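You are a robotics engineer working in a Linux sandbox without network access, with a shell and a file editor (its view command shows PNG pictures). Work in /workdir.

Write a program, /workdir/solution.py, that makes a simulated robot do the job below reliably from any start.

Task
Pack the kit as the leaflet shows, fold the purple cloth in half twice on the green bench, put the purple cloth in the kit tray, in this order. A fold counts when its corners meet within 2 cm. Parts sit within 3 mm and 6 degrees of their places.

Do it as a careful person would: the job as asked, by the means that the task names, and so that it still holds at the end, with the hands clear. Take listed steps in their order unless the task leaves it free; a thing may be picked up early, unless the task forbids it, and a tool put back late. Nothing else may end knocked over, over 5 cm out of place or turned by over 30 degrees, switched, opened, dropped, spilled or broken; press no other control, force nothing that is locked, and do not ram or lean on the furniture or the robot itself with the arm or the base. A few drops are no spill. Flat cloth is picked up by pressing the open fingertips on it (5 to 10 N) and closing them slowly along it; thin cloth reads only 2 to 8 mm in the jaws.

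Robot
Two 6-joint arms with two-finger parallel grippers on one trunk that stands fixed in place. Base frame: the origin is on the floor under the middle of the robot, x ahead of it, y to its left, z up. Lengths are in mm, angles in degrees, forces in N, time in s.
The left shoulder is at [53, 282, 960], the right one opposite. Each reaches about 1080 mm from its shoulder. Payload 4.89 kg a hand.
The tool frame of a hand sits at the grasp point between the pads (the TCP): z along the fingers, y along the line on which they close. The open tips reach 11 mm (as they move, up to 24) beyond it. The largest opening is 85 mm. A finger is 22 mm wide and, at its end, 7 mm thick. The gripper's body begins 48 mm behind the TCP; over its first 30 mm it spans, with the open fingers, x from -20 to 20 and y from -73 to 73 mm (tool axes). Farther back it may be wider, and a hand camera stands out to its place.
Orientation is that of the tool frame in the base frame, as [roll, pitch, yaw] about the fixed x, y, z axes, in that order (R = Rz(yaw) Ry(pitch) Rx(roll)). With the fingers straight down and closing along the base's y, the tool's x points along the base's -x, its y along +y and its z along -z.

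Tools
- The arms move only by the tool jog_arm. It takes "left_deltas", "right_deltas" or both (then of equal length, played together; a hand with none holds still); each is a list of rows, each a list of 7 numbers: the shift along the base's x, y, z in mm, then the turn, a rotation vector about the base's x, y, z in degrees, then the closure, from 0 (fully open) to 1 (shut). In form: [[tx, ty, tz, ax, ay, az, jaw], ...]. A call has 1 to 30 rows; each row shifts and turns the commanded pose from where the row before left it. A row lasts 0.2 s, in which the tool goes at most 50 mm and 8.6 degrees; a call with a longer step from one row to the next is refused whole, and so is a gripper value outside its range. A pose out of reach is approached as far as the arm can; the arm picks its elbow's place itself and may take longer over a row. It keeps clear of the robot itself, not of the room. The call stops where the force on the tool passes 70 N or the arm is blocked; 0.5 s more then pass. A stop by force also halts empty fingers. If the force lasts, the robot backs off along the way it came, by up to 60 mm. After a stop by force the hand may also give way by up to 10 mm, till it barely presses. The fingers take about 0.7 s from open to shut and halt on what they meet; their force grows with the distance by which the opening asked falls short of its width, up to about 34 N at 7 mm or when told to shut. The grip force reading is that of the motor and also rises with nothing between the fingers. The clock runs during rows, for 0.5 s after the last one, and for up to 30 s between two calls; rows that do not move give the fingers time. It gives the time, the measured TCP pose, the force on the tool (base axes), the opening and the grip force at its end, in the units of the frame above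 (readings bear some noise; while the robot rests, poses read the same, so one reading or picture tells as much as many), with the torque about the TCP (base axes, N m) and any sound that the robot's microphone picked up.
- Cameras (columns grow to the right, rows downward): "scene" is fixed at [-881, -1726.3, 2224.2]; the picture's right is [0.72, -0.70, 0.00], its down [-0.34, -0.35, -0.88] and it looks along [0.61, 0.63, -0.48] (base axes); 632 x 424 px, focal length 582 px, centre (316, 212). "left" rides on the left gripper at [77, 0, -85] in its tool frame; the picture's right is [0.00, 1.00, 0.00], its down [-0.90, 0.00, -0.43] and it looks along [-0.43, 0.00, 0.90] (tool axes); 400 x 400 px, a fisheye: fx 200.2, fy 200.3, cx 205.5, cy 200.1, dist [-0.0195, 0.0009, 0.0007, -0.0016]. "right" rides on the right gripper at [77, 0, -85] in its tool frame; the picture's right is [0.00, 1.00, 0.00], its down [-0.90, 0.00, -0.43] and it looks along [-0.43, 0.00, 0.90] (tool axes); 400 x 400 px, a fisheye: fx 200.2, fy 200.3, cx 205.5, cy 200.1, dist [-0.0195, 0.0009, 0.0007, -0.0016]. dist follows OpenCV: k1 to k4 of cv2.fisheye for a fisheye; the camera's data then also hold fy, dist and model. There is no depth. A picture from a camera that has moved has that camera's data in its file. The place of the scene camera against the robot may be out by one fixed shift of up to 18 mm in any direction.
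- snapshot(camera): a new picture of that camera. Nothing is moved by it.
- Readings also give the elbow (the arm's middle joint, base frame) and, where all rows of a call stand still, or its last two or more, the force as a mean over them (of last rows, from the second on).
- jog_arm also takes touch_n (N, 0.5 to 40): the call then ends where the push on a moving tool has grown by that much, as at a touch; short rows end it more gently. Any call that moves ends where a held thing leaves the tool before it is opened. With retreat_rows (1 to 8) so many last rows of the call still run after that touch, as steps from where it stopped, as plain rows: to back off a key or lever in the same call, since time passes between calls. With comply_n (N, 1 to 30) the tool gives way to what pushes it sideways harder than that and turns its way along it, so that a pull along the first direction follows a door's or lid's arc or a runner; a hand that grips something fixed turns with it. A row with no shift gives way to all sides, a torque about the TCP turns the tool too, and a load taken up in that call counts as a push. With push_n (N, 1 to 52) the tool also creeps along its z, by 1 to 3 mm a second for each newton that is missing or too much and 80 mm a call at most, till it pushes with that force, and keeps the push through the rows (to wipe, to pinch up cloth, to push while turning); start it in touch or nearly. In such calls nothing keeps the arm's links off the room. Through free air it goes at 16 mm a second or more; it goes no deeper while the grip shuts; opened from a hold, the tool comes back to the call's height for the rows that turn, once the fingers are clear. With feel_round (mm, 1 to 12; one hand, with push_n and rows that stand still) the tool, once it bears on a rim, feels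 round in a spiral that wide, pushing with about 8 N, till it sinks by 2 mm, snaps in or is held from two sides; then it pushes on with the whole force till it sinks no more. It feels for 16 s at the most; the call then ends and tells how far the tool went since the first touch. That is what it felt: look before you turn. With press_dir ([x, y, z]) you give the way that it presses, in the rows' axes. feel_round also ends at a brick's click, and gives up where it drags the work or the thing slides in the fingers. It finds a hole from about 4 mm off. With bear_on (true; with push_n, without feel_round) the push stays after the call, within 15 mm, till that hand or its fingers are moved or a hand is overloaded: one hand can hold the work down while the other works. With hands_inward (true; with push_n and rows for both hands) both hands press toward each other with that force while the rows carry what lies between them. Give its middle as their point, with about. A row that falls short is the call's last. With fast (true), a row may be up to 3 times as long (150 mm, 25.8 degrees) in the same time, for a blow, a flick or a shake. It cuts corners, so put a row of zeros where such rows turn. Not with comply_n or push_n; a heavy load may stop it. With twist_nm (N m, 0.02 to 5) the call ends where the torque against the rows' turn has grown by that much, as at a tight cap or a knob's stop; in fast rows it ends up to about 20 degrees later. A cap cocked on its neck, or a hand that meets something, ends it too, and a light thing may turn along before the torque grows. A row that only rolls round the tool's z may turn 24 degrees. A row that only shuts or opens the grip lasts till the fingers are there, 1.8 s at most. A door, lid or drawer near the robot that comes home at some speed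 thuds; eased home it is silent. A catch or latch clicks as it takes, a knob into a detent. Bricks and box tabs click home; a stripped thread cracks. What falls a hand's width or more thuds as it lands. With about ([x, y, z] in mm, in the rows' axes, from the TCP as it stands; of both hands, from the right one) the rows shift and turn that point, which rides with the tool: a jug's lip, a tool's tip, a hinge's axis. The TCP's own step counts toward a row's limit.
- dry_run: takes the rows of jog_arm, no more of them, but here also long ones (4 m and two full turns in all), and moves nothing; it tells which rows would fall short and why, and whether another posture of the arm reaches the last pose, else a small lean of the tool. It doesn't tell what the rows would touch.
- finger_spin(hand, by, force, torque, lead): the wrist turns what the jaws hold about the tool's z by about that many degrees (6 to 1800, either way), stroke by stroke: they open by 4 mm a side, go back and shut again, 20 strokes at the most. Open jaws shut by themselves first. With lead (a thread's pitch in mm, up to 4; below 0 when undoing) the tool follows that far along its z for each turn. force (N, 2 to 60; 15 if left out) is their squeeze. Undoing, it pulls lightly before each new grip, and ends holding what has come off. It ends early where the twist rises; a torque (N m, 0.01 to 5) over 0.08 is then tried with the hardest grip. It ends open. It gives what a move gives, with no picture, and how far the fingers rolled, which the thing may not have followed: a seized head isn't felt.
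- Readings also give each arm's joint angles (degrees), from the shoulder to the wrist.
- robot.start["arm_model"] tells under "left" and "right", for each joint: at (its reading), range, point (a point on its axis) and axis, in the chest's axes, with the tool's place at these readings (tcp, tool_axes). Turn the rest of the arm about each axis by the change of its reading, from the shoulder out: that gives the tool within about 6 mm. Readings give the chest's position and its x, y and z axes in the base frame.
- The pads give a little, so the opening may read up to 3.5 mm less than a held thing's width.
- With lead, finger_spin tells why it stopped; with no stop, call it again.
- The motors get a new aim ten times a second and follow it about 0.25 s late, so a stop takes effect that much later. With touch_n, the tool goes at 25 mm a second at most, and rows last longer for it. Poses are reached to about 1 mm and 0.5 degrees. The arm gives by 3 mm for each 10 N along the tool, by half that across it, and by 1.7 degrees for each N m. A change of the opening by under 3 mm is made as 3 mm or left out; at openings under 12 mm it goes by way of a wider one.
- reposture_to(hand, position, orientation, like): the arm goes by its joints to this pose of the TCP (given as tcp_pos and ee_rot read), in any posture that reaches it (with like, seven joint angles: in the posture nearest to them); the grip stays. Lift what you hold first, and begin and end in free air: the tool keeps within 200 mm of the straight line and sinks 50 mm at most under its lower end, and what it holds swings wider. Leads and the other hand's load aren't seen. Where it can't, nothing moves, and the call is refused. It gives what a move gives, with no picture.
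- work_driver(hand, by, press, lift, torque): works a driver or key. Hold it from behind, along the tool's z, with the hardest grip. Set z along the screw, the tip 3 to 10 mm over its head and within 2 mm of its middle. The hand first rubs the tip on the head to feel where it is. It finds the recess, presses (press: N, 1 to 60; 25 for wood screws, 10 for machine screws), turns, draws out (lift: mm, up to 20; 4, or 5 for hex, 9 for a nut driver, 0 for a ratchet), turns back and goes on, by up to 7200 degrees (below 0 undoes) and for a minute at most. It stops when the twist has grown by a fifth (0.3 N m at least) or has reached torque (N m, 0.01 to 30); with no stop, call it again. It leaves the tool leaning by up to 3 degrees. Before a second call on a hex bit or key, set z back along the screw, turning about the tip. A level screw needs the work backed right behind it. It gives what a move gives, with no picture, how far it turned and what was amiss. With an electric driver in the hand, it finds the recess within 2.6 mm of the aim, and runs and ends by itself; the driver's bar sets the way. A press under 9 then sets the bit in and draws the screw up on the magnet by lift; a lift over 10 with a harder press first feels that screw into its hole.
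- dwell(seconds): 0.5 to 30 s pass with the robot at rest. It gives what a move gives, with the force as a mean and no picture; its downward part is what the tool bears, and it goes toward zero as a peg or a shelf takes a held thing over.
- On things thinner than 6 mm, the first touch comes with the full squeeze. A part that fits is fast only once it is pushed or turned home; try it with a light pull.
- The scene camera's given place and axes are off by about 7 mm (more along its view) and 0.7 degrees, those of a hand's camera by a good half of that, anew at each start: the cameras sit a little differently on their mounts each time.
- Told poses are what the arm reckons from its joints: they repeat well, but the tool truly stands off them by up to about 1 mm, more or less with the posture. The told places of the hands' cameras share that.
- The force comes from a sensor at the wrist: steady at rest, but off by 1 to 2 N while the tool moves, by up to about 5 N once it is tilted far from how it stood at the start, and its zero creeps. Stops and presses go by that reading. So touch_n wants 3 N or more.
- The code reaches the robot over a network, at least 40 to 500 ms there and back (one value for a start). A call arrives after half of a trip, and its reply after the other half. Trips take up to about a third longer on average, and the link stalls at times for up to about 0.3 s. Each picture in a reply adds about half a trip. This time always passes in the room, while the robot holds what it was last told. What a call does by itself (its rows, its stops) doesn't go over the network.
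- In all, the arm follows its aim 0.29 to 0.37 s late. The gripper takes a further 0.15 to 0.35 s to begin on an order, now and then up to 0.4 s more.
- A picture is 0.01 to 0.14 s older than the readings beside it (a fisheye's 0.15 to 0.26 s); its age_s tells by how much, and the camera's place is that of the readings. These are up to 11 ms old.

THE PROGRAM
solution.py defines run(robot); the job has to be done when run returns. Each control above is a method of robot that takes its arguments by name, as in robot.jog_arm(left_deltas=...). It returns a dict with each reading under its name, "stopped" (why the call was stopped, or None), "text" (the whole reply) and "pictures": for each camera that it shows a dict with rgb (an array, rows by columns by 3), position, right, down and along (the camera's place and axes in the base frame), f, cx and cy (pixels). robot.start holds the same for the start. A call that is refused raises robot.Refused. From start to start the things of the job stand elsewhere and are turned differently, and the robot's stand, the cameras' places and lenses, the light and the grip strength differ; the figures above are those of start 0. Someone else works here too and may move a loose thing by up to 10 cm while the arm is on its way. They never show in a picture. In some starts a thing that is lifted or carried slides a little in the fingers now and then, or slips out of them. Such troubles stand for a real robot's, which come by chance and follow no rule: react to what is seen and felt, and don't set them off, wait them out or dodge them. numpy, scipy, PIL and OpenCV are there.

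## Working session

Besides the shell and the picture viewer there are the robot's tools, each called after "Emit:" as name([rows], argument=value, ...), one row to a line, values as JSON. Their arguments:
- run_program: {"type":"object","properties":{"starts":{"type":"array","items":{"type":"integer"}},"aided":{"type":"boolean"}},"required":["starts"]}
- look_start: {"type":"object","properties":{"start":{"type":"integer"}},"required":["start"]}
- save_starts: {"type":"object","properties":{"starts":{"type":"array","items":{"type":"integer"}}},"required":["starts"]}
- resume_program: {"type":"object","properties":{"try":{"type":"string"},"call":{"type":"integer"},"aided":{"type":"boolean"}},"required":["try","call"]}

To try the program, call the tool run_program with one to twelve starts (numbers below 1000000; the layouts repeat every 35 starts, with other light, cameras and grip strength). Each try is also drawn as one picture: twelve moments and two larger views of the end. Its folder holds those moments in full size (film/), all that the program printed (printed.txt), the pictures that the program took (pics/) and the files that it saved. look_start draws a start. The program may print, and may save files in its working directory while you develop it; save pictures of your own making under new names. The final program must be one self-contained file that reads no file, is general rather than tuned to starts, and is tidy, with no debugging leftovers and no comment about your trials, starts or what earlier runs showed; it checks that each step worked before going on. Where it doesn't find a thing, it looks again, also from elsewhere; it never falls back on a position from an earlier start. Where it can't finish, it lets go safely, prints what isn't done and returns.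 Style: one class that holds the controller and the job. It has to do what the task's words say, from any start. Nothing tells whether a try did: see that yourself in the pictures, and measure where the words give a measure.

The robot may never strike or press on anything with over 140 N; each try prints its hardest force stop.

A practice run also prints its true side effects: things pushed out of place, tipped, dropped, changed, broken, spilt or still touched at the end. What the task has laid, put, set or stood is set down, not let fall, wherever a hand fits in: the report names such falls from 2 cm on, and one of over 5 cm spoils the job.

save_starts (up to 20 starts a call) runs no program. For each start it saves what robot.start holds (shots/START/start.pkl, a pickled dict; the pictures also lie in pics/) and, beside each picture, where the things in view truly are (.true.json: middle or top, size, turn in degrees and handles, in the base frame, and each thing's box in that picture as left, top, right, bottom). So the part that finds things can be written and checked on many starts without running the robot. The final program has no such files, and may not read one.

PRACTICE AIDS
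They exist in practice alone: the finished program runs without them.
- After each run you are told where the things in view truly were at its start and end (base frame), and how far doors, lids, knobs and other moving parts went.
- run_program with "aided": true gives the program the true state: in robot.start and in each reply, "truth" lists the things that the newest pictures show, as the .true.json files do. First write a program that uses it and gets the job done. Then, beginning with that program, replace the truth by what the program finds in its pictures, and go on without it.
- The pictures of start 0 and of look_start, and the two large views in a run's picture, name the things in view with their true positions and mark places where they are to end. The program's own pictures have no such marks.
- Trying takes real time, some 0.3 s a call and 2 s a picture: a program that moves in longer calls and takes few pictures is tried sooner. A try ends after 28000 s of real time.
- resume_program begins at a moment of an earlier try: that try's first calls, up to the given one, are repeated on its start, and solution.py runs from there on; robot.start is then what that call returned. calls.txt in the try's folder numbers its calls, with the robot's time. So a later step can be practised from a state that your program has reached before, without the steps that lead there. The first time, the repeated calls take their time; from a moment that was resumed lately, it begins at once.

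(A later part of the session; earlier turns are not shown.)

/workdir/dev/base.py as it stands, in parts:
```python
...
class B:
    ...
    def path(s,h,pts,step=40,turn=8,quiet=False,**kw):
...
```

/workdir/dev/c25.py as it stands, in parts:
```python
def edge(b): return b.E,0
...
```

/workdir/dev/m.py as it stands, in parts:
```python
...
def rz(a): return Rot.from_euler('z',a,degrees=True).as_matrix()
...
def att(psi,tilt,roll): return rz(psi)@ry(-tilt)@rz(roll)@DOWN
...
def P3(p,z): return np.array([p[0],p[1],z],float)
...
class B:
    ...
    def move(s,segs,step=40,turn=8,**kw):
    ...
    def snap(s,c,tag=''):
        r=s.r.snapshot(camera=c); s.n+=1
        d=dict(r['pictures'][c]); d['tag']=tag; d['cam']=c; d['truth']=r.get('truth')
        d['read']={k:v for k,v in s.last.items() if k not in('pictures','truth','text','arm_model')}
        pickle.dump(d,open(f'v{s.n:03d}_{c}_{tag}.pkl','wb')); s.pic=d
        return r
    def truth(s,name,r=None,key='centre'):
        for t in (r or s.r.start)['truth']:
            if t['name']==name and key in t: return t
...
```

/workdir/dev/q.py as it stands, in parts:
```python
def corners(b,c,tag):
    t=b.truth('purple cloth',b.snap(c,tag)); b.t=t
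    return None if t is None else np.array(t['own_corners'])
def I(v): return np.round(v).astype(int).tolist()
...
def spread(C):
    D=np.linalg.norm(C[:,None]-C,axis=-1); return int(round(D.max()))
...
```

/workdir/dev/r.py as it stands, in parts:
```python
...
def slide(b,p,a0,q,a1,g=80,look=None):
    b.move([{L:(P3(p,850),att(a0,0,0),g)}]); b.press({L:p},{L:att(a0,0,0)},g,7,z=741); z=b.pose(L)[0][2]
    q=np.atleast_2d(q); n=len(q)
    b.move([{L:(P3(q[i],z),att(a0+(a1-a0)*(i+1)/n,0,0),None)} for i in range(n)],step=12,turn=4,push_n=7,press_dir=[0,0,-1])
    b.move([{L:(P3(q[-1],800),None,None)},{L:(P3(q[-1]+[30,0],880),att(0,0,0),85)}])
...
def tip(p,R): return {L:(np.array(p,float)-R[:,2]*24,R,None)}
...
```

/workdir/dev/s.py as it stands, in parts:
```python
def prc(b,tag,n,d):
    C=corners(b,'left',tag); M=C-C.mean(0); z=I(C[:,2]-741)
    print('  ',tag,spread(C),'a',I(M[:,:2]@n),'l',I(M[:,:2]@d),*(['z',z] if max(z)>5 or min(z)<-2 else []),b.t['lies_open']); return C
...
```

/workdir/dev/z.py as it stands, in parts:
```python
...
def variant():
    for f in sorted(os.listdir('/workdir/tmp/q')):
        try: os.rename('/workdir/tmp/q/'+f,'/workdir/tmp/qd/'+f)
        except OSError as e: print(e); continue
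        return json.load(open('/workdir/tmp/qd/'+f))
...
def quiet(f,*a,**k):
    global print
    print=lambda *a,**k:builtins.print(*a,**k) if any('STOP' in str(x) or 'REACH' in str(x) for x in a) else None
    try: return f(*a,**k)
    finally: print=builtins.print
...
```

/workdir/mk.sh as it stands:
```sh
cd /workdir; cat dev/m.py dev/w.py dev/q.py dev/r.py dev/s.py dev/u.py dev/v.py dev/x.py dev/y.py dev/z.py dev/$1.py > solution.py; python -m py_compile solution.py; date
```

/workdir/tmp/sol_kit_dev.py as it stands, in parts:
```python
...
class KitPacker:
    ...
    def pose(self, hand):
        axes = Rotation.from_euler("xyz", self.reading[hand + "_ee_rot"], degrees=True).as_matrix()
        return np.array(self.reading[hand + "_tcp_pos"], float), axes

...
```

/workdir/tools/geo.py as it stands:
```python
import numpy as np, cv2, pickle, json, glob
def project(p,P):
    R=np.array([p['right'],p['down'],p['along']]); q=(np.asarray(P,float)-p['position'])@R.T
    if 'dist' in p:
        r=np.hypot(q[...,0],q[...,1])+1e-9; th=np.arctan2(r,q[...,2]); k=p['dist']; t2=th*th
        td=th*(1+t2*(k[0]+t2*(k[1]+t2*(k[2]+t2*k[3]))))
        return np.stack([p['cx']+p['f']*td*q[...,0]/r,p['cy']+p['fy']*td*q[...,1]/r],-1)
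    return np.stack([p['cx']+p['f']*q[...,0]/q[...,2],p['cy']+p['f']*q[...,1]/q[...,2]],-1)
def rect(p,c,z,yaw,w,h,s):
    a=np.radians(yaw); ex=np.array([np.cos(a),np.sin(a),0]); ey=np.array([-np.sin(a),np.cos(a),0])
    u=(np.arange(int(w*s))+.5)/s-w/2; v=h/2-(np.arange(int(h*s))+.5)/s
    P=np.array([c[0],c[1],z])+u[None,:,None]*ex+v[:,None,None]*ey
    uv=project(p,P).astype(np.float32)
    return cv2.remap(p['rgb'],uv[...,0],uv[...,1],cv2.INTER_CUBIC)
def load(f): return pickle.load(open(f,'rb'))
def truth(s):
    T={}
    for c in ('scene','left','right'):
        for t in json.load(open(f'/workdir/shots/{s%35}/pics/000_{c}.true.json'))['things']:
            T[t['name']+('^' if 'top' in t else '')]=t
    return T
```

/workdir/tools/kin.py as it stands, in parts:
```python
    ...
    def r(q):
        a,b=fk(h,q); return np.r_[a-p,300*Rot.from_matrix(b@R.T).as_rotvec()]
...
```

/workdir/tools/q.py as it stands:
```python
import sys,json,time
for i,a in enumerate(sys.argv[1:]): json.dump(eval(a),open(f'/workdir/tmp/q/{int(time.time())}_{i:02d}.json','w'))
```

```bash
cd /workdir; python tools/vb.py 200 6 $(ls runs | grep ^030 | head -4 | tr '\n' ',' | sed 's/,$//') left_spun right_under left_under right_took right_arc75 left_f2; grep -h -E "took|bite " runs/030*/printed.txt | grep -v lean | head -16
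```

```text
   took 12.8 [0.5, -1.4, 2.2]
   bite 0 far [0, 2, 0] held [-240, -2, -26]
   took 43.9 [0.3, -2.7, 3.1]
   bite 6 far [0, 4, 0] held [-246, -4, -24]
   took 43.5 [-1.7, 0.3, 1.1]
   bite 7 in tray [-91, 304] 779.0
   took 44.1 [-0.2, -0.6, -1.2]
   bite 17 in tray [-105, 299] 770.0
   took 44.1 [-3.6, 0.4, -2.3]
   bite 6 far [0, 3, 0] held [-246, -3, -24]
   took 43.9 [-6.3, 1.1, 3.6]
   bite 5 far [0, 4, 0] held [-246, -4, -24]
```

View /workdir/tmp/a.png

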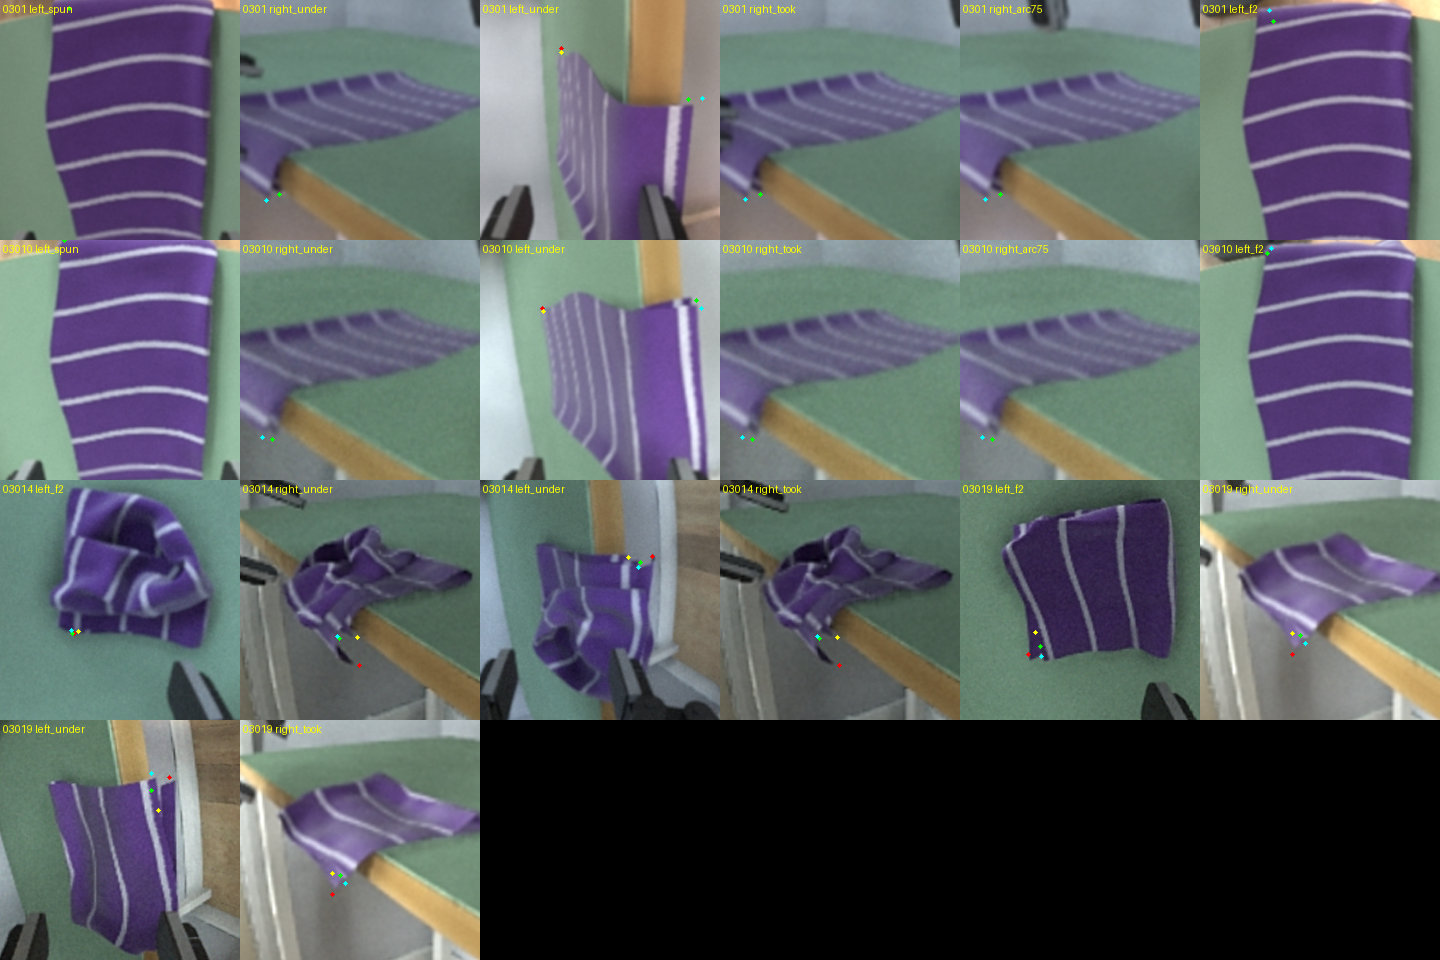

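```bash
cd /workdir; grep -h -E "STOP|REACH" runs/030*/printed.txt | sort | uniq -c | head -5; rm -f tmp/q/*; cat >> dev/z.py <<'EOF'
def lip(b,C,oh=28,s=60,way=1,drag=28,T=78,g=64,lean=22):
    E,wall=edge(b); K=np.array(b.t['corners'])[:,:2]; x0=np.sort(K[:,0])[:2].mean(); k=C[:,:2].mean(0); print('  LIP',oh,s,way,drag,T,g,'len',I(k[0]-x0),end='')
    m=np.array([x0+72,k[1]-66]); slide(b,m,0,m+[E-oh-x0,0],0,g=76); C=corners(b,L,'edge'); y=C[:,1].mean()-s; print(' edge',spread(C),I(C[:,0].mean()-E),end='')
    b.move([{'right':([560,-50,950],att(60,20,-90),None)},{'right':([E-60,y-200,830],att(70,65,-180),None)}])
    R=att(0,T,90)
    def w(x,z,gap): return {L:(np.array([E+x,y,z])-R[:,2]*24,R,gap)}
    b.move([{L:([E-20,y,860],att(0,20,60),g)},{L:([E-90,y,790],R,None)},w(-45,742,g)],step=30)
    b.move([w(-3,742,g)],step=10); b.r.dwell(seconds=.5); b.snap('right','lip'); b.snap(L,'lip')
    b.move([{**w(-3,742,0),'n':8},{'n':3}]); print(' gap',b.last['left_finger_gap'],I(b.last['left_contact_force']),end=''); b.snap('right','got'); print(' got',spread(corners(b,L,'got')))
    b.move([tip([E+8,y,775],att(0,55,90)),tip([E+55,y,835],att(0,20,90)),tip([E+90,y,880],att(0,0,90)),tip([E+90,y,935],att(0,0,90))],step=14); b.r.dwell(seconds=1); b.snap('right','hang3')
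    C=corners(b,L,'hang3'); M=C-C.mean(0); print('   hang',spread(C),'x',I(M[:,0]),'y',I(M[:,1]),'z',I(M[:,2]),'at',I(C.mean(0)-[E+90,y,935]))
    b.move([{'right':([560,-200,950],att(60,20,-180),85)}])
    t=b.truth('kit tray',b.snap('scene','s'),key='top'); yaw=(t['yaw']+180)%180-90; c=np.array(t['top'][:2]); R=rz(yaw)[:2,:2]; Lh=132-oh+3
    def w(u,z,l): return tip(P3(c+R@[s-64,way*(u+53)],745+z),att(yaw-90*way,l,90*way))
    u=-Lh-drag
    b.move([w(u,190,5)],step=25); b.r.dwell(seconds=1)
    b.move([w(u,Lh+4,10),w(u+58,Lh-20,15),w(-20,32,lean),w(0,10,lean)],step=11); prc(b,'laid3',X,Y)
    b.move([{L:(None,None,24),'n':3}]); q=b.pose(L)[0]
    b.move([{L:(q+P3(R@[0,14*way],25),None,None)},{L:(q+P3(R@[0,18*way],60),None,None)}],step=8)
    b.move([{L:(P3(c+[30,0],890),att(0,0,0),85)}]); C=prc(b,'f3',X,Y); K=(np.array(b.t['corners'])[:,:2]-c)@R
    print('   in tray',I((np.array(b.t['centre'][:2])-c)@R),I((C[:,:2].mean(0)-c)@R),'x',I([K[:,0].min(),K[:,0].max()]),b.t['top_z'])
EOF
cat > dev/c35.py <<'EOF'
def run(robot):
    b=B(robot); V2,V3=variant(); print(V2,end=' '); C=quiet(fold1,b,dx=(6,-1.5)); print('f1',I((C[0]-C[3])[:2]),I((C[1]-C[2])[:2]),end=''); C=quiet(fold2s,b,C,**V2); prc(b,'f2',X,Y)
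    if spread(C)<40: lip(b,C,*V3)
EOF
sh mk.sh c35; python tools/q.py "(dict(short=16,dy=24),[28,60,1])" "(dict(short=16,dy=24),[28,60,-1])" "(dict(short=16,dy=24),[28,42,1])" "(dict(short=16,dy=24),[28,42,-1])" "(dict(short=16,dy=24),[35,60,1])" "(dict(short=16,dy=24),[35,42,-1])" "(dict(short=16,dy=24),[35,28,1])" "(dict(short=16,dy=24),[22,50,1])"
```

```text
     21 REACH ['left hand out of reach, approached as far as the arm can']
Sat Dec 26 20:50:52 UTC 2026
```

Emit:
run_program(starts=[21,22,10,14,6,25,0,3], aided=true)

```text
start 21: the program ran to its end; ended at 169 s after 75 calls; force stops 0; side effects: none; picture: runs/047_start21/film.png
truly, at the start (base frame, mm): kit tray middle [772.0, 56.0, 769.0], turned -94.0 degrees; short black spool middle [687.0, -272.0, 766.0], turned 71.0 degrees; short red spool middle [807.0, -346.0, 766.0], turned 11.0 degrees; short teal spool middle [834.0, -208.0, 766.0], turned 9.0 degrees; short purple spool middle [638.0, -180.0, 766.0], turned 80.0 degrees; short white spool middle [645.0, -344.0, 766.0], turned -116.0 degrees; yellow bead tube middle [753.0, -266.0, 768.0], turned -42.0 degrees; pink bead tube middle [795.0, -103.0, 768.0], turned -164.0 degrees; blue bead tube middle [888.0, -270.0, 768.0], turned 97.0 degrees; orange bead tube middle [848.0, -114.0, 768.0], turned 116.0 degrees; green bead tube middle [749.0, -113.0, 768.0], turned 20.0 degrees; purple cloth middle [789.0, 372.0, 741.0], its own corners [[635.0, 491.0, 741.0], [666.0, 233.0, 741.0], [929.0, 259.0, 741.0], [898.0, 516.0, 741.0]], 100% lying open; green bench top [875.0, 260.0, 740.0], turned -90.0 degrees; kit tray top [713.0, 61.0, 745.0], turned -94.0 degrees
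truly, at the end (base frame, mm): kit tray middle [772.0, 56.0, 769.0], turned -94.0 degrees; short black spool middle [687.0, -272.0, 766.0], turned 71.0 degrees; short red spool middle [807.0, -346.0, 766.0], turned 11.0 degrees; short teal spool middle [834.0, -208.0, 766.0], turned 9.0 degrees; short purple spool middle [638.0, -180.0, 766.0], turned 80.0 degrees; short white spool middle [645.0, -344.0, 766.0], turned -116.0 degrees; yellow bead tube middle [753.0, -266.0, 768.0], turned -42.0 degrees; pink bead tube middle [795.0, -103.0, 768.0], turned -164.0 degrees; blue bead tube middle [888.0, -270.0, 768.0], turned 97.0 degrees; orange bead tube middle [848.0, -114.0, 768.0], turned 116.0 degrees; green bead tube middle [749.0, -113.0, 768.0], turned 20.0 degrees; purple cloth middle [620.0, 372.0, 735.0], its own corners [[675.0, 443.0, 743.0], [677.0, 430.0, 741.0], [679.0, 430.0, 742.0], [675.0, 431.0, 743.0]], 23% lying open; green bench top [875.0, 260.0, 740.0], turned -90.0 degrees; kit tray top [713.0, 61.0, 745.0], turned -94.0 degrees; class kit leaflet middle [1053.0, -100.0, 873.0], turned -90.0 degrees
{'short': 16, 'dy': 24} f1 [5, 5] [3, 4]   f2 11 a [2, -1, 1, -2] l [7, -3, -2, -2] 0.28
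  LIP 35 28 1 28 78 64 len 123 edge 14 84REACH ['left hand out of reach, approached as far as the arm can']
REACH ['left hand out of reach, approached as far as the arm can']
REACH ['left hand out of reach, approached as far as the arm can']
 gap 56.6 [-3, 0, -2] got 14
   hang 14 x [-2, 0, 2, -2] y [10, -4, -4, -2] z [1, -1, 0, 1] at [-6, 28, -193]
   laid3 14 a [-2, 0, 2, -2] l [10, -4, -4, -2] 0.23
   f3 14 a [-2, 0, 2, -2] l [10, -4, -4, -2] 0.23
   in tray [-114, 304] [-62, 369] x [-158, -54] 765.0

start 22: the program ran to its end; ended at 160 s after 75 calls; force stops 0; side effects: none; picture: runs/047_start22/film.png
truly, at the start (base frame, mm): kit tray middle [789.0, 42.0, 769.0], turned -92.0 degrees; short black spool middle [701.0, -171.0, 766.0], turned -118.0 degrees; short red spool middle [790.0, -185.0, 766.0], turned -44.0 degrees; short teal spool middle [885.0, -313.0, 766.0], turned 133.0 degrees; short purple spool middle [740.0, -249.0, 766.0], turned 4.0 degrees; short white spool middle [827.0, -249.0, 766.0], turned 83.0 degrees; yellow bead tube middle [772.0, -314.0, 768.0], turned -156.0 degrees; pink bead tube middle [708.0, -324.0, 768.0], turned -134.0 degrees; blue bead tube middle [913.0, -121.0, 768.0], turned 41.0 degrees; orange bead tube middle [800.0, -116.0, 768.0], turned -177.0 degrees; green bead tube middle [888.0, -185.0, 768.0], turned -43.0 degrees; purple cloth middle [814.0, 339.0, 741.0], its own corners [[677.0, 478.0, 741.0], [675.0, 218.0, 741.0], [938.0, 209.0, 741.0], [942.0, 468.0, 741.0]], 100% lying open; green bench top [875.0, 260.0, 740.0], turned -90.0 degrees; kit tray top [730.0, 44.0, 745.0], turned -92.0 degrees
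truly, at the end (base frame, mm): kit tray middle [789.0, 42.0, 769.0], turned -92.0 degrees; short black spool middle [701.0, -171.0, 766.0], turned -118.0 degrees; short red spool middle [790.0, -185.0, 766.0], turned -44.0 degrees; short teal spool middle [885.0, -313.0, 766.0], turned 133.0 degrees; short purple spool middle [740.0, -249.0, 766.0], turned 4.0 degrees; short white spool middle [827.0, -249.0, 766.0], turned 83.0 degrees; yellow bead tube middle [772.0, -314.0, 768.0], turned -156.0 degrees; pink bead tube middle [708.0, -324.0, 768.0], turned -134.0 degrees; blue bead tube middle [913.0, -121.0, 768.0], turned 41.0 degrees; orange bead tube middle [800.0, -116.0, 768.0], turned -177.0 degrees; green bead tube middle [888.0, -185.0, 768.0], turned -43.0 degrees; purple cloth middle [622.0, 353.0, 738.0], its own corners [[685.0, 420.0, 743.0], [677.0, 410.0, 741.0], [679.0, 409.0, 741.0], [684.0, 405.0, 742.0]], 23% lying open; green bench top [875.0, 260.0, 740.0], turned -90.0 degrees; kit tray top [730.0, 44.0, 745.0], turned -92.0 degrees; class kit leaflet middle [1053.0, -100.0, 873.0], turned -90.0 degrees
{'short': 16, 'dy': 24} f1 [5, 6] [3, 3]   f2 16 a [7, -5, -3, 0] l [6, 2, 0, -8] 0.25
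  LIP 28 60 -1 28 78 64 len 117 edge 15 89REACH ['left hand out of reach, approached as far as the arm can']
REACH ['left hand out of reach, approached as far as the arm can']
REACH ['left hand out of reach, approached as far as the arm can']
 gap 56.0 [-6, 1, 4] got 15
   hang 15 x [4, -4, -2, 3] y [9, -1, -2, -6] z [1, -1, -1, 0] at [-1, 60, -193]
   laid3 15 a [4, -4, -2, 3] l [9, -1, -2, -6] 0.23
   f3 15 a [4, -4, -2, 3] l [9, -1, -2, -6] 0.23
   in tray [-119, 305] [-62, 365] x [-168, -58] 761.0

start 10: the program ran to its end; ended at 164 s after 75 calls; force stops 0; side effects: none; picture: runs/047_start10/film.png
truly, at the start (base frame, mm): kit tray middle [791.0, 38.0, 769.0], turned -93.0 degrees; short black spool middle [895.0, -338.0, 766.0], turned 108.0 degrees; short red spool middle [867.0, -175.0, 766.0], turned 143.0 degrees; short teal spool middle [695.0, -344.0, 766.0], turned 77.0 degrees; short purple spool middle [648.0, -268.0, 766.0], turned 132.0 degrees; short white spool middle [841.0, -240.0, 766.0], turned 33.0 degrees; yellow bead tube middle [751.0, -342.0, 768.0], turned 59.0 degrees; pink bead tube middle [799.0, -136.0, 768.0], turned 101.0 degrees; blue bead tube middle [728.0, -138.0, 768.0], turned -158.0 degrees; orange bead tube middle [622.0, -151.0, 768.0], turned 170.0 degrees; green bead tube middle [780.0, -206.0, 768.0], turned 111.0 degrees; purple cloth middle [824.0, 363.0, 741.0], its own corners [[697.0, 511.0, 741.0], [677.0, 252.0, 741.0], [939.0, 225.0, 741.0], [960.0, 484.0, 741.0]], 100% lying open; green bench top [875.0, 260.0, 740.0], turned -90.0 degrees; kit tray top [732.0, 41.0, 745.0], turned -93.0 degrees
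truly, at the end (base frame, mm): kit tray middle [791.0, 38.0, 769.0], turned -93.0 degrees; short black spool middle [895.0, -338.0, 766.0], turned 108.0 degrees; short red spool middle [867.0, -175.0, 766.0], turned 143.0 degrees; short teal spool middle [695.0, -344.0, 766.0], turned 77.0 degrees; short purple spool middle [648.0, -268.0, 766.0], turned 132.0 degrees; short white spool middle [841.0, -240.0, 766.0], turned 33.0 degrees; yellow bead tube middle [751.0, -342.0, 768.0], turned 59.0 degrees; pink bead tube middle [799.0, -136.0, 768.0], turned 101.0 degrees; blue bead tube middle [728.0, -138.0, 768.0], turned -158.0 degrees; orange bead tube middle [622.0, -151.0, 768.0], turned 170.0 degrees; green bead tube middle [780.0, -206.0, 768.0], turned 111.0 degrees; purple cloth middle [619.0, 349.0, 736.0], its own corners [[676.0, 418.0, 743.0], [676.0, 412.0, 741.0], [678.0, 404.0, 742.0], [677.0, 403.0, 743.0]], 23% lying open; green bench top [875.0, 260.0, 740.0], turned -90.0 degrees; kit tray top [732.0, 41.0, 745.0], turned -93.0 degrees; class kit leaflet middle [1053.0, -100.0, 873.0], turned -90.0 degrees
{'short': 16, 'dy': 24} f1 [4, 6] [8, 5]   f2 14 a [2, -1, 1, -1] l [8, 2, -4, -6] 0.26
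  LIP 35 60 1 28 78 64 len 121 edge 15 85REACH ['left hand out of reach, approached as far as the arm can']
REACH ['left hand out of reach, approached as far as the arm can']
REACH ['left hand out of reach, approached as far as the arm can']
 gap 56.4 [0, -2, 3] got 15
   hang 15 x [-1, -1, 1, 0] y [9, 3, -5, -6] z [1, -1, 0, 1] at [-5, 60, -193]
   laid3 15 a [-1, -1, 1, 0] l [9, 3, -5, -6] 0.23
   f3 15 a [-1, -1, 1, 0] l [9, 3, -5, -6] 0.23
   in tray [-129, 302] [-74, 365] x [-180, -68] 765.0

start 14: the program ran to its end; ended at 159 s after 75 calls; force stops 0; side effects: none; picture: runs/047_start14/film.png
truly, at the start (base frame, mm): kit tray middle [772.0, 44.0, 769.0], turned -100.0 degrees; short black spool middle [847.0, -203.0, 766.0], turned 176.0 degrees; short red spool middle [694.0, -265.0, 766.0], turned 50.0 degrees; short teal spool middle [904.0, -302.0, 766.0], turned -45.0 degrees; short purple spool middle [842.0, -143.0, 766.0], turned -133.0 degrees; short white spool middle [654.0, -327.0, 766.0], turned 8.0 degrees; yellow bead tube middle [749.0, -264.0, 768.0], turned 109.0 degrees; pink bead tube middle [798.0, -281.0, 768.0], turned -26.0 degrees; blue bead tube middle [760.0, -161.0, 768.0], turned -152.0 degrees; orange bead tube middle [675.0, -194.0, 768.0], turned 180.0 degrees; green bead tube middle [748.0, -218.0, 768.0], turned -75.0 degrees; purple cloth middle [783.0, 332.0, 741.0], its own corners [[637.0, 463.0, 741.0], [650.0, 203.0, 741.0], [914.0, 210.0, 741.0], [902.0, 470.0, 741.0]], 100% lying open; green bench top [875.0, 260.0, 740.0], turned -90.0 degrees; kit tray top [714.0, 54.0, 745.0], turned -100.0 degrees
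truly, at the end (base frame, mm): kit tray middle [772.0, 44.0, 769.0], turned -100.0 degrees; short black spool middle [847.0, -203.0, 766.0], turned 176.0 degrees; short red spool middle [694.0, -265.0, 766.0], turned 50.0 degrees; short teal spool middle [904.0, -302.0, 766.0], turned -45.0 degrees; short purple spool middle [842.0, -143.0, 766.0], turned -133.0 degrees; short white spool middle [654.0, -327.0, 766.0], turned 8.0 degrees; yellow bead tube middle [749.0, -264.0, 768.0], turned 109.0 degrees; pink bead tube middle [798.0, -281.0, 768.0], turned -26.0 degrees; blue bead tube middle [760.0, -161.0, 768.0], turned -152.0 degrees; orange bead tube middle [675.0, -194.0, 768.0], turned 180.0 degrees; green bead tube middle [748.0, -218.0, 768.0], turned -75.0 degrees; purple cloth middle [627.0, 369.0, 740.0], its own corners [[686.0, 441.0, 742.0], [689.0, 425.0, 741.0], [695.0, 423.0, 741.0], [683.0, 431.0, 742.0]], 26% lying open; green bench top [875.0, 260.0, 740.0], turned -90.0 degrees; kit tray top [714.0, 54.0, 745.0], turned -100.0 degrees; class kit leaflet middle [1053.0, -100.0, 873.0], turned -90.0 degrees
{'short': 16, 'dy': 24} f1 [3, 8] [4, 7]   f2 15 a [2, 0, 6, -7] l [6, -3, -5, 2] 0.28
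  LIP 22 50 1 28 78 64 len 119 edge 20 96REACH ['left hand out of reach, approached as far as the arm can']
REACH ['left hand out of reach, approached as far as the arm can']
REACH ['left hand out of reach, approached as far as the arm can']
 gap 56.3 [-1, 1, 1] got 20
   hang 20 x [-2, 1, 7, -5] y [11, -5, -7, 1] z [0, 0, 0, 0] at [6, 50, -194]
   laid3 20 a [-2, 1, 7, -5] l [11, -5, -7, 1] 0.26
   f3 20 a [-2, 1, 7, -5] l [11, -5, -7, 1] 0.26
   in tray [-140, 295] [-91, 366] x [-202, -67] 760.0

start 6: the program ran to its end; ended at 187 s after 75 calls; force stops 0; side effects: none; picture: runs/047_start6/film.png
truly, at the start (base frame, mm): kit tray middle [830.0, 59.0, 769.0], turned -89.0 degrees; short black spool middle [931.0, -146.0, 766.0], turned 156.0 degrees; short red spool middle [837.0, -202.0, 766.0], turned 90.0 degrees; short teal spool middle [833.0, -123.0, 766.0], turned -69.0 degrees; short purple spool middle [706.0, -272.0, 766.0], turned 120.0 degrees; short white spool middle [929.0, -294.0, 766.0], turned -123.0 degrees; yellow bead tube middle [694.0, -192.0, 768.0], turned 175.0 degrees; pink bead tube middle [945.0, -220.0, 768.0], turned -1.0 degrees; blue bead tube middle [753.0, -367.0, 768.0], turned 132.0 degrees; orange bead tube middle [704.0, -147.0, 768.0], turned 87.0 degrees; green bead tube middle [764.0, -269.0, 768.0], turned -136.0 degrees; purple cloth middle [851.0, 364.0, 741.0], its own corners [[701.0, 489.0, 741.0], [724.0, 231.0, 741.0], [986.0, 245.0, 741.0], [966.0, 504.0, 741.0]], 100% lying open; green bench top [925.0, 260.0, 740.0], turned -90.0 degrees; kit tray top [771.0, 58.0, 745.0], turned -89.0 degrees
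truly, at the end (base frame, mm): kit tray middle [830.0, 59.0, 769.0], turned -89.0 degrees; short black spool middle [931.0, -146.0, 766.0], turned 156.0 degrees; short red spool middle [837.0, -202.0, 766.0], turned 90.0 degrees; short teal spool middle [833.0, -123.0, 766.0], turned -69.0 degrees; short purple spool middle [706.0, -272.0, 766.0], turned 120.0 degrees; short white spool middle [929.0, -294.0, 766.0], turned -123.0 degrees; yellow bead tube middle [694.0, -192.0, 768.0], turned 175.0 degrees; pink bead tube middle [945.0, -220.0, 768.0], turned -1.0 degrees; blue bead tube middle [753.0, -367.0, 768.0], turned 132.0 degrees; orange bead tube middle [704.0, -147.0, 768.0], turned 87.0 degrees; green bead tube middle [764.0, -269.0, 768.0], turned -136.0 degrees; purple cloth middle [675.0, 347.0, 739.0], its own corners [[731.0, 420.0, 743.0], [729.0, 407.0, 741.0], [737.0, 406.0, 741.0], [727.0, 410.0, 743.0]], 25% lying open; green bench top [925.0, 260.0, 740.0], turned -90.0 degrees; kit tray top [771.0, 58.0, 745.0], turned -89.0 degrees; class kit leaflet middle [1103.0, -100.0, 873.0], turned -90.0 degrees
{'short': 16, 'dy': 24} f1 [5, 8] [3, 8]   f2 11 a [3, -3, 5, -6] l [4, -2, -2, 1] 0.27
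  LIP 28 42 1 28 78 64 len 119 edge 15 89REACH ['left hand out of reach, approached as far as the arm can']
REACH ['left hand out of reach, approached as far as the arm can']
REACH ['left hand out of reach, approached as far as the arm can']
 gap 48.5 [0, -2, 0] got 15
   hang 15 x [0, -2, 6, -4] y [9, -4, -5, -1] z [1, -1, -1, 1] at [-1, 42, -193]
   laid3 15 a [0, -2, 6, -4] l [9, -4, -5, -1] 0.25
   f3 15 a [0, -2, 6, -4] l [9, -4, -5, -1] 0.25
   in tray [-91, 291] [-34, 353] x [-141, -30] 759.0

start 25: the program ran to its end; ended at 194 s after 75 calls; force stops 0; side effects: none; picture: runs/047_start25/film.png
truly, at the start (base frame, mm): kit tray middle [821.0, 39.0, 769.0], turned -92.0 degrees; short black spool middle [845.0, -254.0, 766.0], turned 76.0 degrees; short red spool middle [821.0, -130.0, 766.0], turned 60.0 degrees; short teal spool middle [925.0, -278.0, 766.0], turned 150.0 degrees; short purple spool middle [829.0, -193.0, 766.0], turned -101.0 degrees; short white spool middle [766.0, -347.0, 766.0], turned -102.0 degrees; yellow bead tube middle [710.0, -299.0, 768.0], turned 76.0 degrees; pink bead tube middle [741.0, -187.0, 768.0], turned 136.0 degrees; blue bead tube middle [758.0, -289.0, 768.0], turned 88.0 degrees; orange bead tube middle [758.0, -125.0, 768.0], turned -109.0 degrees; green bead tube middle [838.0, -311.0, 768.0], turned 94.0 degrees; purple cloth middle [806.0, 372.0, 741.0], its own corners [[666.0, 508.0, 741.0], [669.0, 247.0, 741.0], [933.0, 244.0, 741.0], [931.0, 503.0, 741.0]], 100% lying open; green bench top [925.0, 260.0, 740.0], turned -90.0 degrees; kit tray top [762.0, 41.0, 745.0], turned -92.0 degrees
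truly, at the end (base frame, mm): kit tray middle [821.0, 39.0, 769.0], turned -92.0 degrees; short black spool middle [845.0, -254.0, 766.0], turned 76.0 degrees; short red spool middle [821.0, -130.0, 766.0], turned 60.0 degrees; short teal spool middle [925.0, -278.0, 766.0], turned 150.0 degrees; short purple spool middle [829.0, -193.0, 766.0], turned -101.0 degrees; short white spool middle [766.0, -347.0, 766.0], turned -102.0 degrees; yellow bead tube middle [710.0, -299.0, 768.0], turned 76.0 degrees; pink bead tube middle [741.0, -187.0, 768.0], turned 136.0 degrees; blue bead tube middle [758.0, -289.0, 768.0], turned 88.0 degrees; orange bead tube middle [758.0, -125.0, 768.0], turned -109.0 degrees; green bead tube middle [838.0, -311.0, 768.0], turned 94.0 degrees; purple cloth middle [672.0, 348.0, 739.0], its own corners [[735.0, 413.0, 742.0], [735.0, 401.0, 741.0], [738.0, 399.0, 741.0], [733.0, 401.0, 743.0]], 25% lying open; green bench top [925.0, 260.0, 740.0], turned -90.0 degrees; kit tray top [762.0, 41.0, 745.0], turned -92.0 degrees; class kit leaflet middle [1087.0, -81.0, 873.0], turned -89.0 degrees
{'short': 16, 'dy': 24} f1 [2, 7] [5, 5]   f2 12 a [2, 0, 3, -5] l [7, -2, -4, -2] 0.27
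  LIP 28 60 1 28 78 64 len 122 edge 14 93REACH ['left hand out of reach, approached as far as the arm can']
REACH ['left hand out of reach, approached as far as the arm can']
REACH ['left hand out of reach, approached as far as the arm can']
 gap 47.6 [0, -1, 1] got 14
   hang 14 x [0, 0, 3, -2] y [10, -2, -4, -2] z [0, -1, -1, 1] at [3, 60, -193]
   laid3 14 a [0, 0, 3, -2] l [10, -2, -4, -2] 0.25
   f3 14 a [0, 0, 3, -2] l [10, -2, -4, -2] 0.25
   in tray [-101, 304] [-39, 361] x [-156, -38] 757.0

start 0: the program ran to its end; ended at 164 s after 75 calls; force stops 0; side effects: none; picture: runs/047_start0/film.png
truly, at the start (base frame, mm): kit tray middle [782.0, 114.0, 769.0], turned -85.0 degrees; short black spool middle [793.0, -98.0, 766.0], turned 95.0 degrees; short red spool middle [838.0, -203.0, 766.0], turned -81.0 degrees; short teal spool middle [898.0, -148.0, 766.0], turned 91.0 degrees; short purple spool middle [854.0, -48.0, 766.0], turned 89.0 degrees; short white spool middle [606.0, -250.0, 766.0], turned 70.0 degrees; yellow bead tube middle [650.0, -166.0, 768.0], turned -62.0 degrees; pink bead tube middle [778.0, -299.0, 768.0], turned 33.0 degrees; blue bead tube middle [736.0, -190.0, 768.0], turned -5.0 degrees; orange bead tube middle [874.0, -300.0, 768.0], turned 96.0 degrees; green bead tube middle [889.0, -236.0, 768.0], turned 24.0 degrees; purple cloth middle [805.0, 388.0, 741.0], its own corners [[689.0, 545.0, 741.0], [650.0, 287.0, 741.0], [910.0, 244.0, 741.0], [950.0, 498.0, 741.0]], 100% lying open; green bench top [875.0, 310.0, 740.0], turned -90.0 degrees; kit tray top [724.0, 109.0, 745.0], turned -85.0 degrees
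truly, at the end (base frame, mm): kit tray middle [782.0, 114.0, 769.0], turned -85.0 degrees; short black spool middle [793.0, -98.0, 766.0], turned 95.0 degrees; short red spool middle [838.0, -203.0, 766.0], turned -81.0 degrees; short teal spool middle [898.0, -148.0, 766.0], turned 91.0 degrees; short purple spool middle [854.0, -48.0, 766.0], turned 89.0 degrees; short white spool middle [606.0, -250.0, 766.0], turned 70.0 degrees; yellow bead tube middle [650.0, -166.0, 768.0], turned -62.0 degrees; pink bead tube middle [778.0, -299.0, 768.0], turned 33.0 degrees; blue bead tube middle [736.0, -190.0, 768.0], turned -5.0 degrees; orange bead tube middle [874.0, -300.0, 768.0], turned 96.0 degrees; green bead tube middle [889.0, -236.0, 768.0], turned 24.0 degrees; purple cloth middle [614.0, 394.0, 732.0], its own corners [[676.0, 459.0, 741.0], [662.0, 452.0, 741.0], [661.0, 452.0, 742.0], [675.0, 442.0, 741.0]], 21% lying open; green bench top [875.0, 310.0, 740.0], turned -90.0 degrees; kit tray top [724.0, 109.0, 745.0], turned -85.0 degrees; class kit leaflet middle [1053.0, -50.0, 873.0], turned -90.0 degrees
{'short': 16, 'dy': 24} f1 [5, 3] [1, 1]   f2 16 a [9, -4, -4, -1] l [5, 1, 1, -7] z [8, 0, 1, 6] 0.26
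  LIP 35 42 -1 28 78 64 len 116 edge 17 76REACH ['left hand out of reach, approached as far as the arm can']
REACH ['left hand out of reach, approached as far as the arm can']
REACH ['left hand out of reach, approached as far as the arm can']
 gap 56.1 [-1, -2, -3] got 17
   hang 17 x [8, -6, -8, 6] y [8, 1, 1, -9] z [0, 0, 1, 0] at [-14, 42, -194]
   laid3 17 a [8, -6, -8, 6] l [8, 1, 1, -9] 0.21
   f3 17 a [8, -6, -8, 6] l [8, 1, 1, -9] 0.21
   in tray [-85, 294] [-25, 346] x [-128, -17] 759.0

start 3: the program ran to its end; ended at 176 s after 75 calls; force stops 0; side effects: none; picture: runs/047_start3/film.png
truly, at the start (base frame, mm): kit tray middle [780.0, 107.0, 769.0], turned -92.0 degrees; short black spool middle [815.0, -190.0, 766.0], turned 113.0 degrees; short red spool middle [784.0, -66.0, 766.0], turned 127.0 degrees; short teal spool middle [698.0, -227.0, 766.0], turned -17.0 degrees; short purple spool middle [847.0, -83.0, 766.0], turned 129.0 degrees; short white spool middle [766.0, -130.0, 766.0], turned -72.0 degrees; yellow bead tube middle [904.0, -166.0, 768.0], turned 63.0 degrees; pink bead tube middle [843.0, -263.0, 768.0], turned -50.0 degrees; blue bead tube middle [669.0, -52.0, 768.0], turned 122.0 degrees; orange bead tube middle [636.0, -245.0, 768.0], turned -24.0 degrees; green bead tube middle [847.0, -136.0, 768.0], turned 96.0 degrees; purple cloth middle [833.0, 392.0, 741.0], its own corners [[661.0, 483.0, 741.0], [736.0, 234.0, 741.0], [990.0, 305.0, 741.0], [916.0, 553.0, 741.0]], 100% lying open; green bench top [875.0, 310.0, 740.0], turned -90.0 degrees; kit tray top [721.0, 109.0, 745.0], turned -92.0 degrees
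truly, at the end (base frame, mm): kit tray middle [780.0, 107.0, 769.0], turned -92.0 degrees; short black spool middle [815.0, -190.0, 766.0], turned 113.0 degrees; short red spool middle [784.0, -66.0, 766.0], turned 127.0 degrees; short teal spool middle [698.0, -227.0, 766.0], turned -17.0 degrees; short purple spool middle [847.0, -83.0, 766.0], turned 129.0 degrees; short white spool middle [766.0, -130.0, 766.0], turned -72.0 degrees; yellow bead tube middle [904.0, -166.0, 768.0], turned 63.0 degrees; pink bead tube middle [843.0, -263.0, 768.0], turned -50.0 degrees; blue bead tube middle [669.0, -52.0, 768.0], turned 122.0 degrees; orange bead tube middle [636.0, -245.0, 768.0], turned -24.0 degrees; green bead tube middle [847.0, -136.0, 768.0], turned 96.0 degrees; purple cloth middle [620.0, 398.0, 736.0], its own corners [[681.0, 470.0, 741.0], [677.0, 452.0, 741.0], [678.0, 454.0, 742.0], [681.0, 449.0, 743.0]], 22% lying open; green bench top [875.0, 310.0, 740.0], turned -90.0 degrees; kit tray top [721.0, 109.0, 745.0], turned -92.0 degrees; class kit leaflet middle [1053.0, -50.0, 873.0], turned -90.0 degrees
{'short': 16, 'dy': 24} f1 [8, 2] [-5, 0]   f2 18 a [4, -4, -2, 0] l [12, -4, -1, -6] 0.28
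  LIP 28 42 -1 28 78 64 len 120 edge 21 87REACH ['left hand out of reach, approached as far as the arm can']
REACH ['left hand out of reach, approached as far as the arm can']
REACH ['left hand out of reach, approached as far as the arm can']
 gap 56.0 [0, 1, 1] got 21
   hang 21 x [2, -2, -1, 2] y [14, -4, -2, -7] z [-1, -1, 0, 1] at [-3, 42, -193]
   laid3 21 a [2, -2, -1, 2] l [14, -4, -2, -7] 0.22
   f3 21 a [2, -2, -1, 2] l [14, -4, -2, -7] 0.22
   in tray [-111, 285] [-54, 346] x [-160, -52] 753.0
```

```bash
cd /workdir; cat tools/kin.py; cat tmp/k5.py | head -30; grep -n -i "reach" runs/047_start21/calls.txt | head -5 | cut -c1-400; python - <<'EOF'
import sys,glob; sys.path[:0]=['/workdir/tools']
from geo import *
for f in sorted(glob.glob('runs/047_start21/v*pkl'))[-10:]:
    p=load(f); r=p['read']; print(f[-22:],r['left_tcp_pos'],r['left_ee_rot'],r['left_joint angles'],[ (k,v) for k,v in r.items() if 'reach' in k])
EOF
```

```text
import numpy as np, pickle
from scipy.spatial.transform import Rotation as Rot
from scipy.optimize import least_squares
S=pickle.load(open('/workdir/shots/0/start.pkl','rb'))
J=[0,1,3,4,5,6]
def fk(h,q):
    m=S['arm_model'][h]; p=np.array(m['tcp'],float); R=np.array(m['tool_axes'],float).T
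    for k,i in reversed(list(enumerate(J))):
        a=np.array(m['axis'][i]); o=np.array(m['point'][i]); T=Rot.from_rotvec(a/np.linalg.norm(a)*(q[k]-m['at'][i]),degrees=True).as_matrix()
        p=o+T@(p-o); R=T@R
    return p+[0,0,960],R
def home(h): return np.array(S['arm_model'][h]['at'])[J]
def ikn(h,p,R,q0):
    def r(q):
        a,b=fk(h,q); return np.r_[a-p,300*Rot.from_matrix(b@R.T).as_rotvec()]
    s=least_squares(r,q0,method='lm'); return s.x,np.linalg.norm(s.fun)
def follow(h,poses,q=None):
    q=home(h) if q is None else q; out=[]
    for p,R in poses:
        p0,R0=fk(h,q); w=Rot.from_matrix(R@R0.T).as_rotvec(); n=int(max(np.linalg.norm(w)/.25,np.linalg.norm(p-p0)/60))+1
        for t in np.linspace(0,1,n+1)[1:]: q,e=ikn(h,p0+(p-p0)*t,Rot.from_rotvec(w*t).as_matrix()@R0,q)
        out.append((q.copy(),e))
    return out
def turn(a,d): return Rot.from_rotvec(np.asarray(a,float)*d,degrees=True).as_matrix()
def att(toward,lean,roll=0): return turn([0,0,1],toward)@turn([0,-1,0],lean)@turn([0,0,1],roll)@np.diag([-1.,1,-1])
import sys; sys.path[:0]=['/workdir/tools','/workdir/tmp']
from kin import *; from k2 import shape
SG={'left':-1,'right':1}
def hatt(h,br,lean,roll,fl=0): return att(SG[h]*br,lean,fl+(0 if h=='left' else -180)-SG[h]*roll)
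def tip(p,R): return np.array(p,float)-24*R[:,2],R
cam=np.array([[77+a,b,-85+c] for a in(-22,22) for b in (-22,22) for c in(-22,22)])
def low(R,q):
    P=(np.r_[shape(14),cam]-[0,0,24])@R.T+[*q,0]; out=np.maximum(np.abs(P[:,0])-80,np.abs(P[:,1])-106); need=np.where(out>-4,np.where(P[:,0]>76,np.where(P[:,0]>92,60,19),33),0)*((P[:,0]>-95)&(np.abs(P[:,1])<120))
    return (need-P[:,2]).max()+3
for h,fl in(('left',0),('right',0),('right',180)):
  for br,lean,roll in((45,45,225),(45,30,240),(45,45,200),(45,30,210),(45,20,225),(90,45,225),(45,45,135),(45,30,135),(45,30,120)):
    if fl and roll>180: continue
    R=hatt(h,br,lean,roll,fl); D=np.array([np.cos(np.radians(SG[h]*(br-90))),np.sin(np.radians(SG[h]*(br-90)))])*(1 if roll>180 else -1); T=np.array([np.cos(np.radians(SG[h]*br)),np.sin(np.radians(SG[h]*br))])
    q=np.array([0,20*SG[h]])+D*78+T*14; out=[]
    for E,c in((592,(713,150)),(642,(784,40)),(642,(875,64))):
        ps=[(np.array([600,-SG[h]*250,1000.]),att(0,0,(85 if h=='right' and not fl else 0)))]+[tip([E-40,330-SG[h]*150,850],hatt(h,52,40,45,fl)),tip([E,330,686],hatt(h,52,80,14,fl)),tip([E,330,800],hatt(h,52,70,120,fl)),tip([E+80,330,970],hatt(h,52,60,min(roll,180),fl)),tip([*(c+q-D*160),970],hatt(h,br,60,min(roll,180),fl)),tip([*(c+q),770],R)]
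        o=follow(h,ps); out.append(([int(q_[5]) for q_,e in o][2::1],int(o[-2][0][3]),int(o[-1][0][4]),round(max(e for q_,e in o))))
    print(h,fl,br,lean,roll,'zmin',round(low(R,q)),*out)
t21/v012_left_edge.pkl [657.4, 366.4, 876.8] [179.9, 0.0, -180.0] [-7.7, 23.3, 0.0, 102.9, 126.2, 90.1, -7.7] []
t21/v013_right_lip.pkl [525.6, 404.8, 812.4] [-121.4, 6.3, -98.3] [-31.3, 55.3, 0.0, 153.3, 261.8, 60.0, 62.2] [('left hand out of reach, approached as far as the arm can', "row 1 (row 1: the arm would meet the robot's body; short by 8.0 mm and 2.0 degrees)")]
rt21/v014_left_lip.pkl [525.6, 404.8, 812.4] [-121.4, 6.3, -98.3] [-31.3, 55.3, 0.0, 153.3, 261.8, 60.0, 62.2] [('left hand out of reach, approached as far as the arm can', "row 1 (row 1: the arm would meet the robot's body; short by 8.0 mm and 2.0 degrees)")]
t21/v015_right_got.pkl [525.6, 404.8, 812.5] [-121.4, 6.3, -98.3] [-31.3, 55.2, 0.0, 153.3, 261.8, 60.0, 62.2] [('left hand out of reach, approached as far as the arm can', "row 1 (row 1: the arm would meet the robot's body; short by 10.0 mm and 3.0 degrees)")]
rt21/v016_left_got.pkl [525.6, 404.8, 812.5] [-121.4, 6.3, -98.3] [-31.3, 55.2, 0.0, 153.3, 261.8, 60.0, 62.2] [('left hand out of reach, approached as far as the arm can', "row 1 (row 1: the arm would meet the robot's body; short by 10.0 mm and 3.0 degrees)")]
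1/v017_right_hang3.pkl [682.1, 405.7, 959.3] [-179.9, 0.1, -89.9] [-11.1, 20.4, 0.0, 93.3, 113.8, 90.1, 79.1] []
21/v018_left_hang3.pkl [682.1, 405.7, 959.3] [-179.9, 0.1, -89.9] [-11.1, 20.4, 0.0, 93.3, 113.8, 90.1, 79.1] []
art21/v019_scene_s.pkl [682.5, 405.6, 959.1] [-179.9, 0.1, -89.9] [-11.1, 20.4, 0.0, 93.2, 113.8, 90.1, 79.1] []
21/v020_left_laid3.pkl [680.6, 125.7, 776.9] [-158.2, 0.0, 176.1] [6.4, 40.4, 0.0, 96.0, 137.3, 68.3, 2.6] []
art21/v021_left_f3.pkl [742.5, 60.6, 890.3] [-179.7, -0.1, 179.8] [17.7, 43.4, 0.0, 66.9, 110.3, 89.7, 17.4] []
```

```bash
cd /workdir; python tools/vb.py 220 8 $(ls runs | grep ^047 | tr '\n' ',' | sed 's/,$//') left_edge right_lip
cat > dev/c36.py <<'EOF'
def rows(h,p0,R0,seq):
    out=[]
    for p,R in seq:
        out.append([*map(float,np.array(p)-p0),*map(float,Rot.from_matrix(R@R0.T).as_rotvec(degrees=True)),0.]); p0,R0=np.array(p,float),R
    return out
def run(robot):
    b=B(robot); p0,R0=b.pose(L)
    for E in (592,642):
      for y in (310,380,450):
        for roll in (90,-90):
          out=''
          for T in (60,70,80):
            out+=f' T{T}:'
            for br in (-45,-35,-25,-15,0,20,35):
                R=att(br,T,roll); p=np.array([E-5,y,725])-R[:,2]*24
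                r=robot.dry_run(left_deltas=rows(L,p0,R0,[([E-20,y,880],att(br,20,roll*.7)),(p-R[:,2]*45+[0,0,60],R),(p-R[:,2]*45,R),(p,R)]))
                t=r['text']; out+='b' if 'body' in t else 'x' if 'short' in t and 'short by' in t else '.'
          print(E,y,roll,out)
    print(t[:300])
EOF
sh mk.sh c36
```

```text
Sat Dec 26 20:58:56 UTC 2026
```

Emit:
run_program(starts=[21], aided=true)

```text
start 21: the program ran to its end; ended at 76 s after 252 calls; force stops 0; side effects: none; picture: runs/048_start21/film.png
truly, at the start (base frame, mm): kit tray middle [772.0, 56.0, 769.0], turned -94.0 degrees; short black spool middle [687.0, -272.0, 766.0], turned 71.0 degrees; short red spool middle [807.0, -346.0, 766.0], turned 11.0 degrees; short teal spool middle [834.0, -208.0, 766.0], turned 9.0 degrees; short purple spool middle [638.0, -180.0, 766.0], turned 80.0 degrees; short white spool middle [645.0, -344.0, 766.0], turned -116.0 degrees; yellow bead tube middle [753.0, -266.0, 768.0], turned -42.0 degrees; pink bead tube middle [795.0, -103.0, 768.0], turned -164.0 degrees; blue bead tube middle [888.0, -270.0, 768.0], turned 97.0 degrees; orange bead tube middle [848.0, -114.0, 768.0], turned 116.0 degrees; green bead tube middle [749.0, -113.0, 768.0], turned 20.0 degrees; purple cloth middle [789.0, 372.0, 741.0], its own corners [[635.0, 491.0, 741.0], [666.0, 233.0, 741.0], [929.0, 259.0, 741.0], [898.0, 516.0, 741.0]], 100% lying open; green bench top [875.0, 260.0, 740.0], turned -90.0 degrees; kit tray top [713.0, 61.0, 745.0], turned -94.0 degrees
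truly, at the end (base frame, mm): kit tray middle [772.0, 56.0, 769.0], turned -94.0 degrees; short black spool middle [687.0, -272.0, 766.0], turned 71.0 degrees; short red spool middle [807.0, -346.0, 766.0], turned 11.0 degrees; short teal spool middle [834.0, -208.0, 766.0], turned 9.0 degrees; short purple spool middle [638.0, -180.0, 766.0], turned 80.0 degrees; short white spool middle [645.0, -344.0, 766.0], turned -116.0 degrees; yellow bead tube middle [753.0, -266.0, 768.0], turned -42.0 degrees; pink bead tube middle [795.0, -103.0, 768.0], turned -164.0 degrees; blue bead tube middle [888.0, -270.0, 768.0], turned 97.0 degrees; orange bead tube middle [848.0, -114.0, 768.0], turned 116.0 degrees; green bead tube middle [749.0, -113.0, 768.0], turned 20.0 degrees; purple cloth middle [789.0, 372.0, 741.0], its own corners [[635.0, 491.0, 741.0], [666.0, 233.0, 741.0], [929.0, 259.0, 741.0], [898.0, 516.0, 741.0]], 100% lying open; green bench top [875.0, 260.0, 740.0], turned -90.0 degrees; kit tray top [713.0, 61.0, 745.0], turned -94.0 degrees
592 310 90  T60:..bb... T70:bbbbx.. T80:bbbbxx.
592 310 -90  T60:..bb... T70:bbbbx.. T80:bbbxxx.
592 380 90  T60:..bbb.. T70:.bbbxx. T80:.bbbxx.
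592 380 -90  T60:x.bbb.. T70:xbbbxx. T80:xbbbxx.
592 450 90  T60:..bbb.. T70:..bbbx. T80:.bbbbxx
592 450 -90  T60:x.bbb.. T70:xxbbbx. T80:xxbbbxx
642 310 90  T60:....... T70:....x.. T80:..xxx..
642 310 -90  T60:....... T70:....x.. T80:..xxx..
642 380 90  T60:....... T70:....x.. T80:...xxx.
642 380 -90  T60:....... T70:....x.. T80:x..xxx.
642 450 90  T60:....... T70:....x.. T80:...xxx.
642 450 -90  T60:x...... T70:x...x.. T80:x..xxx.
every row is in reach
```

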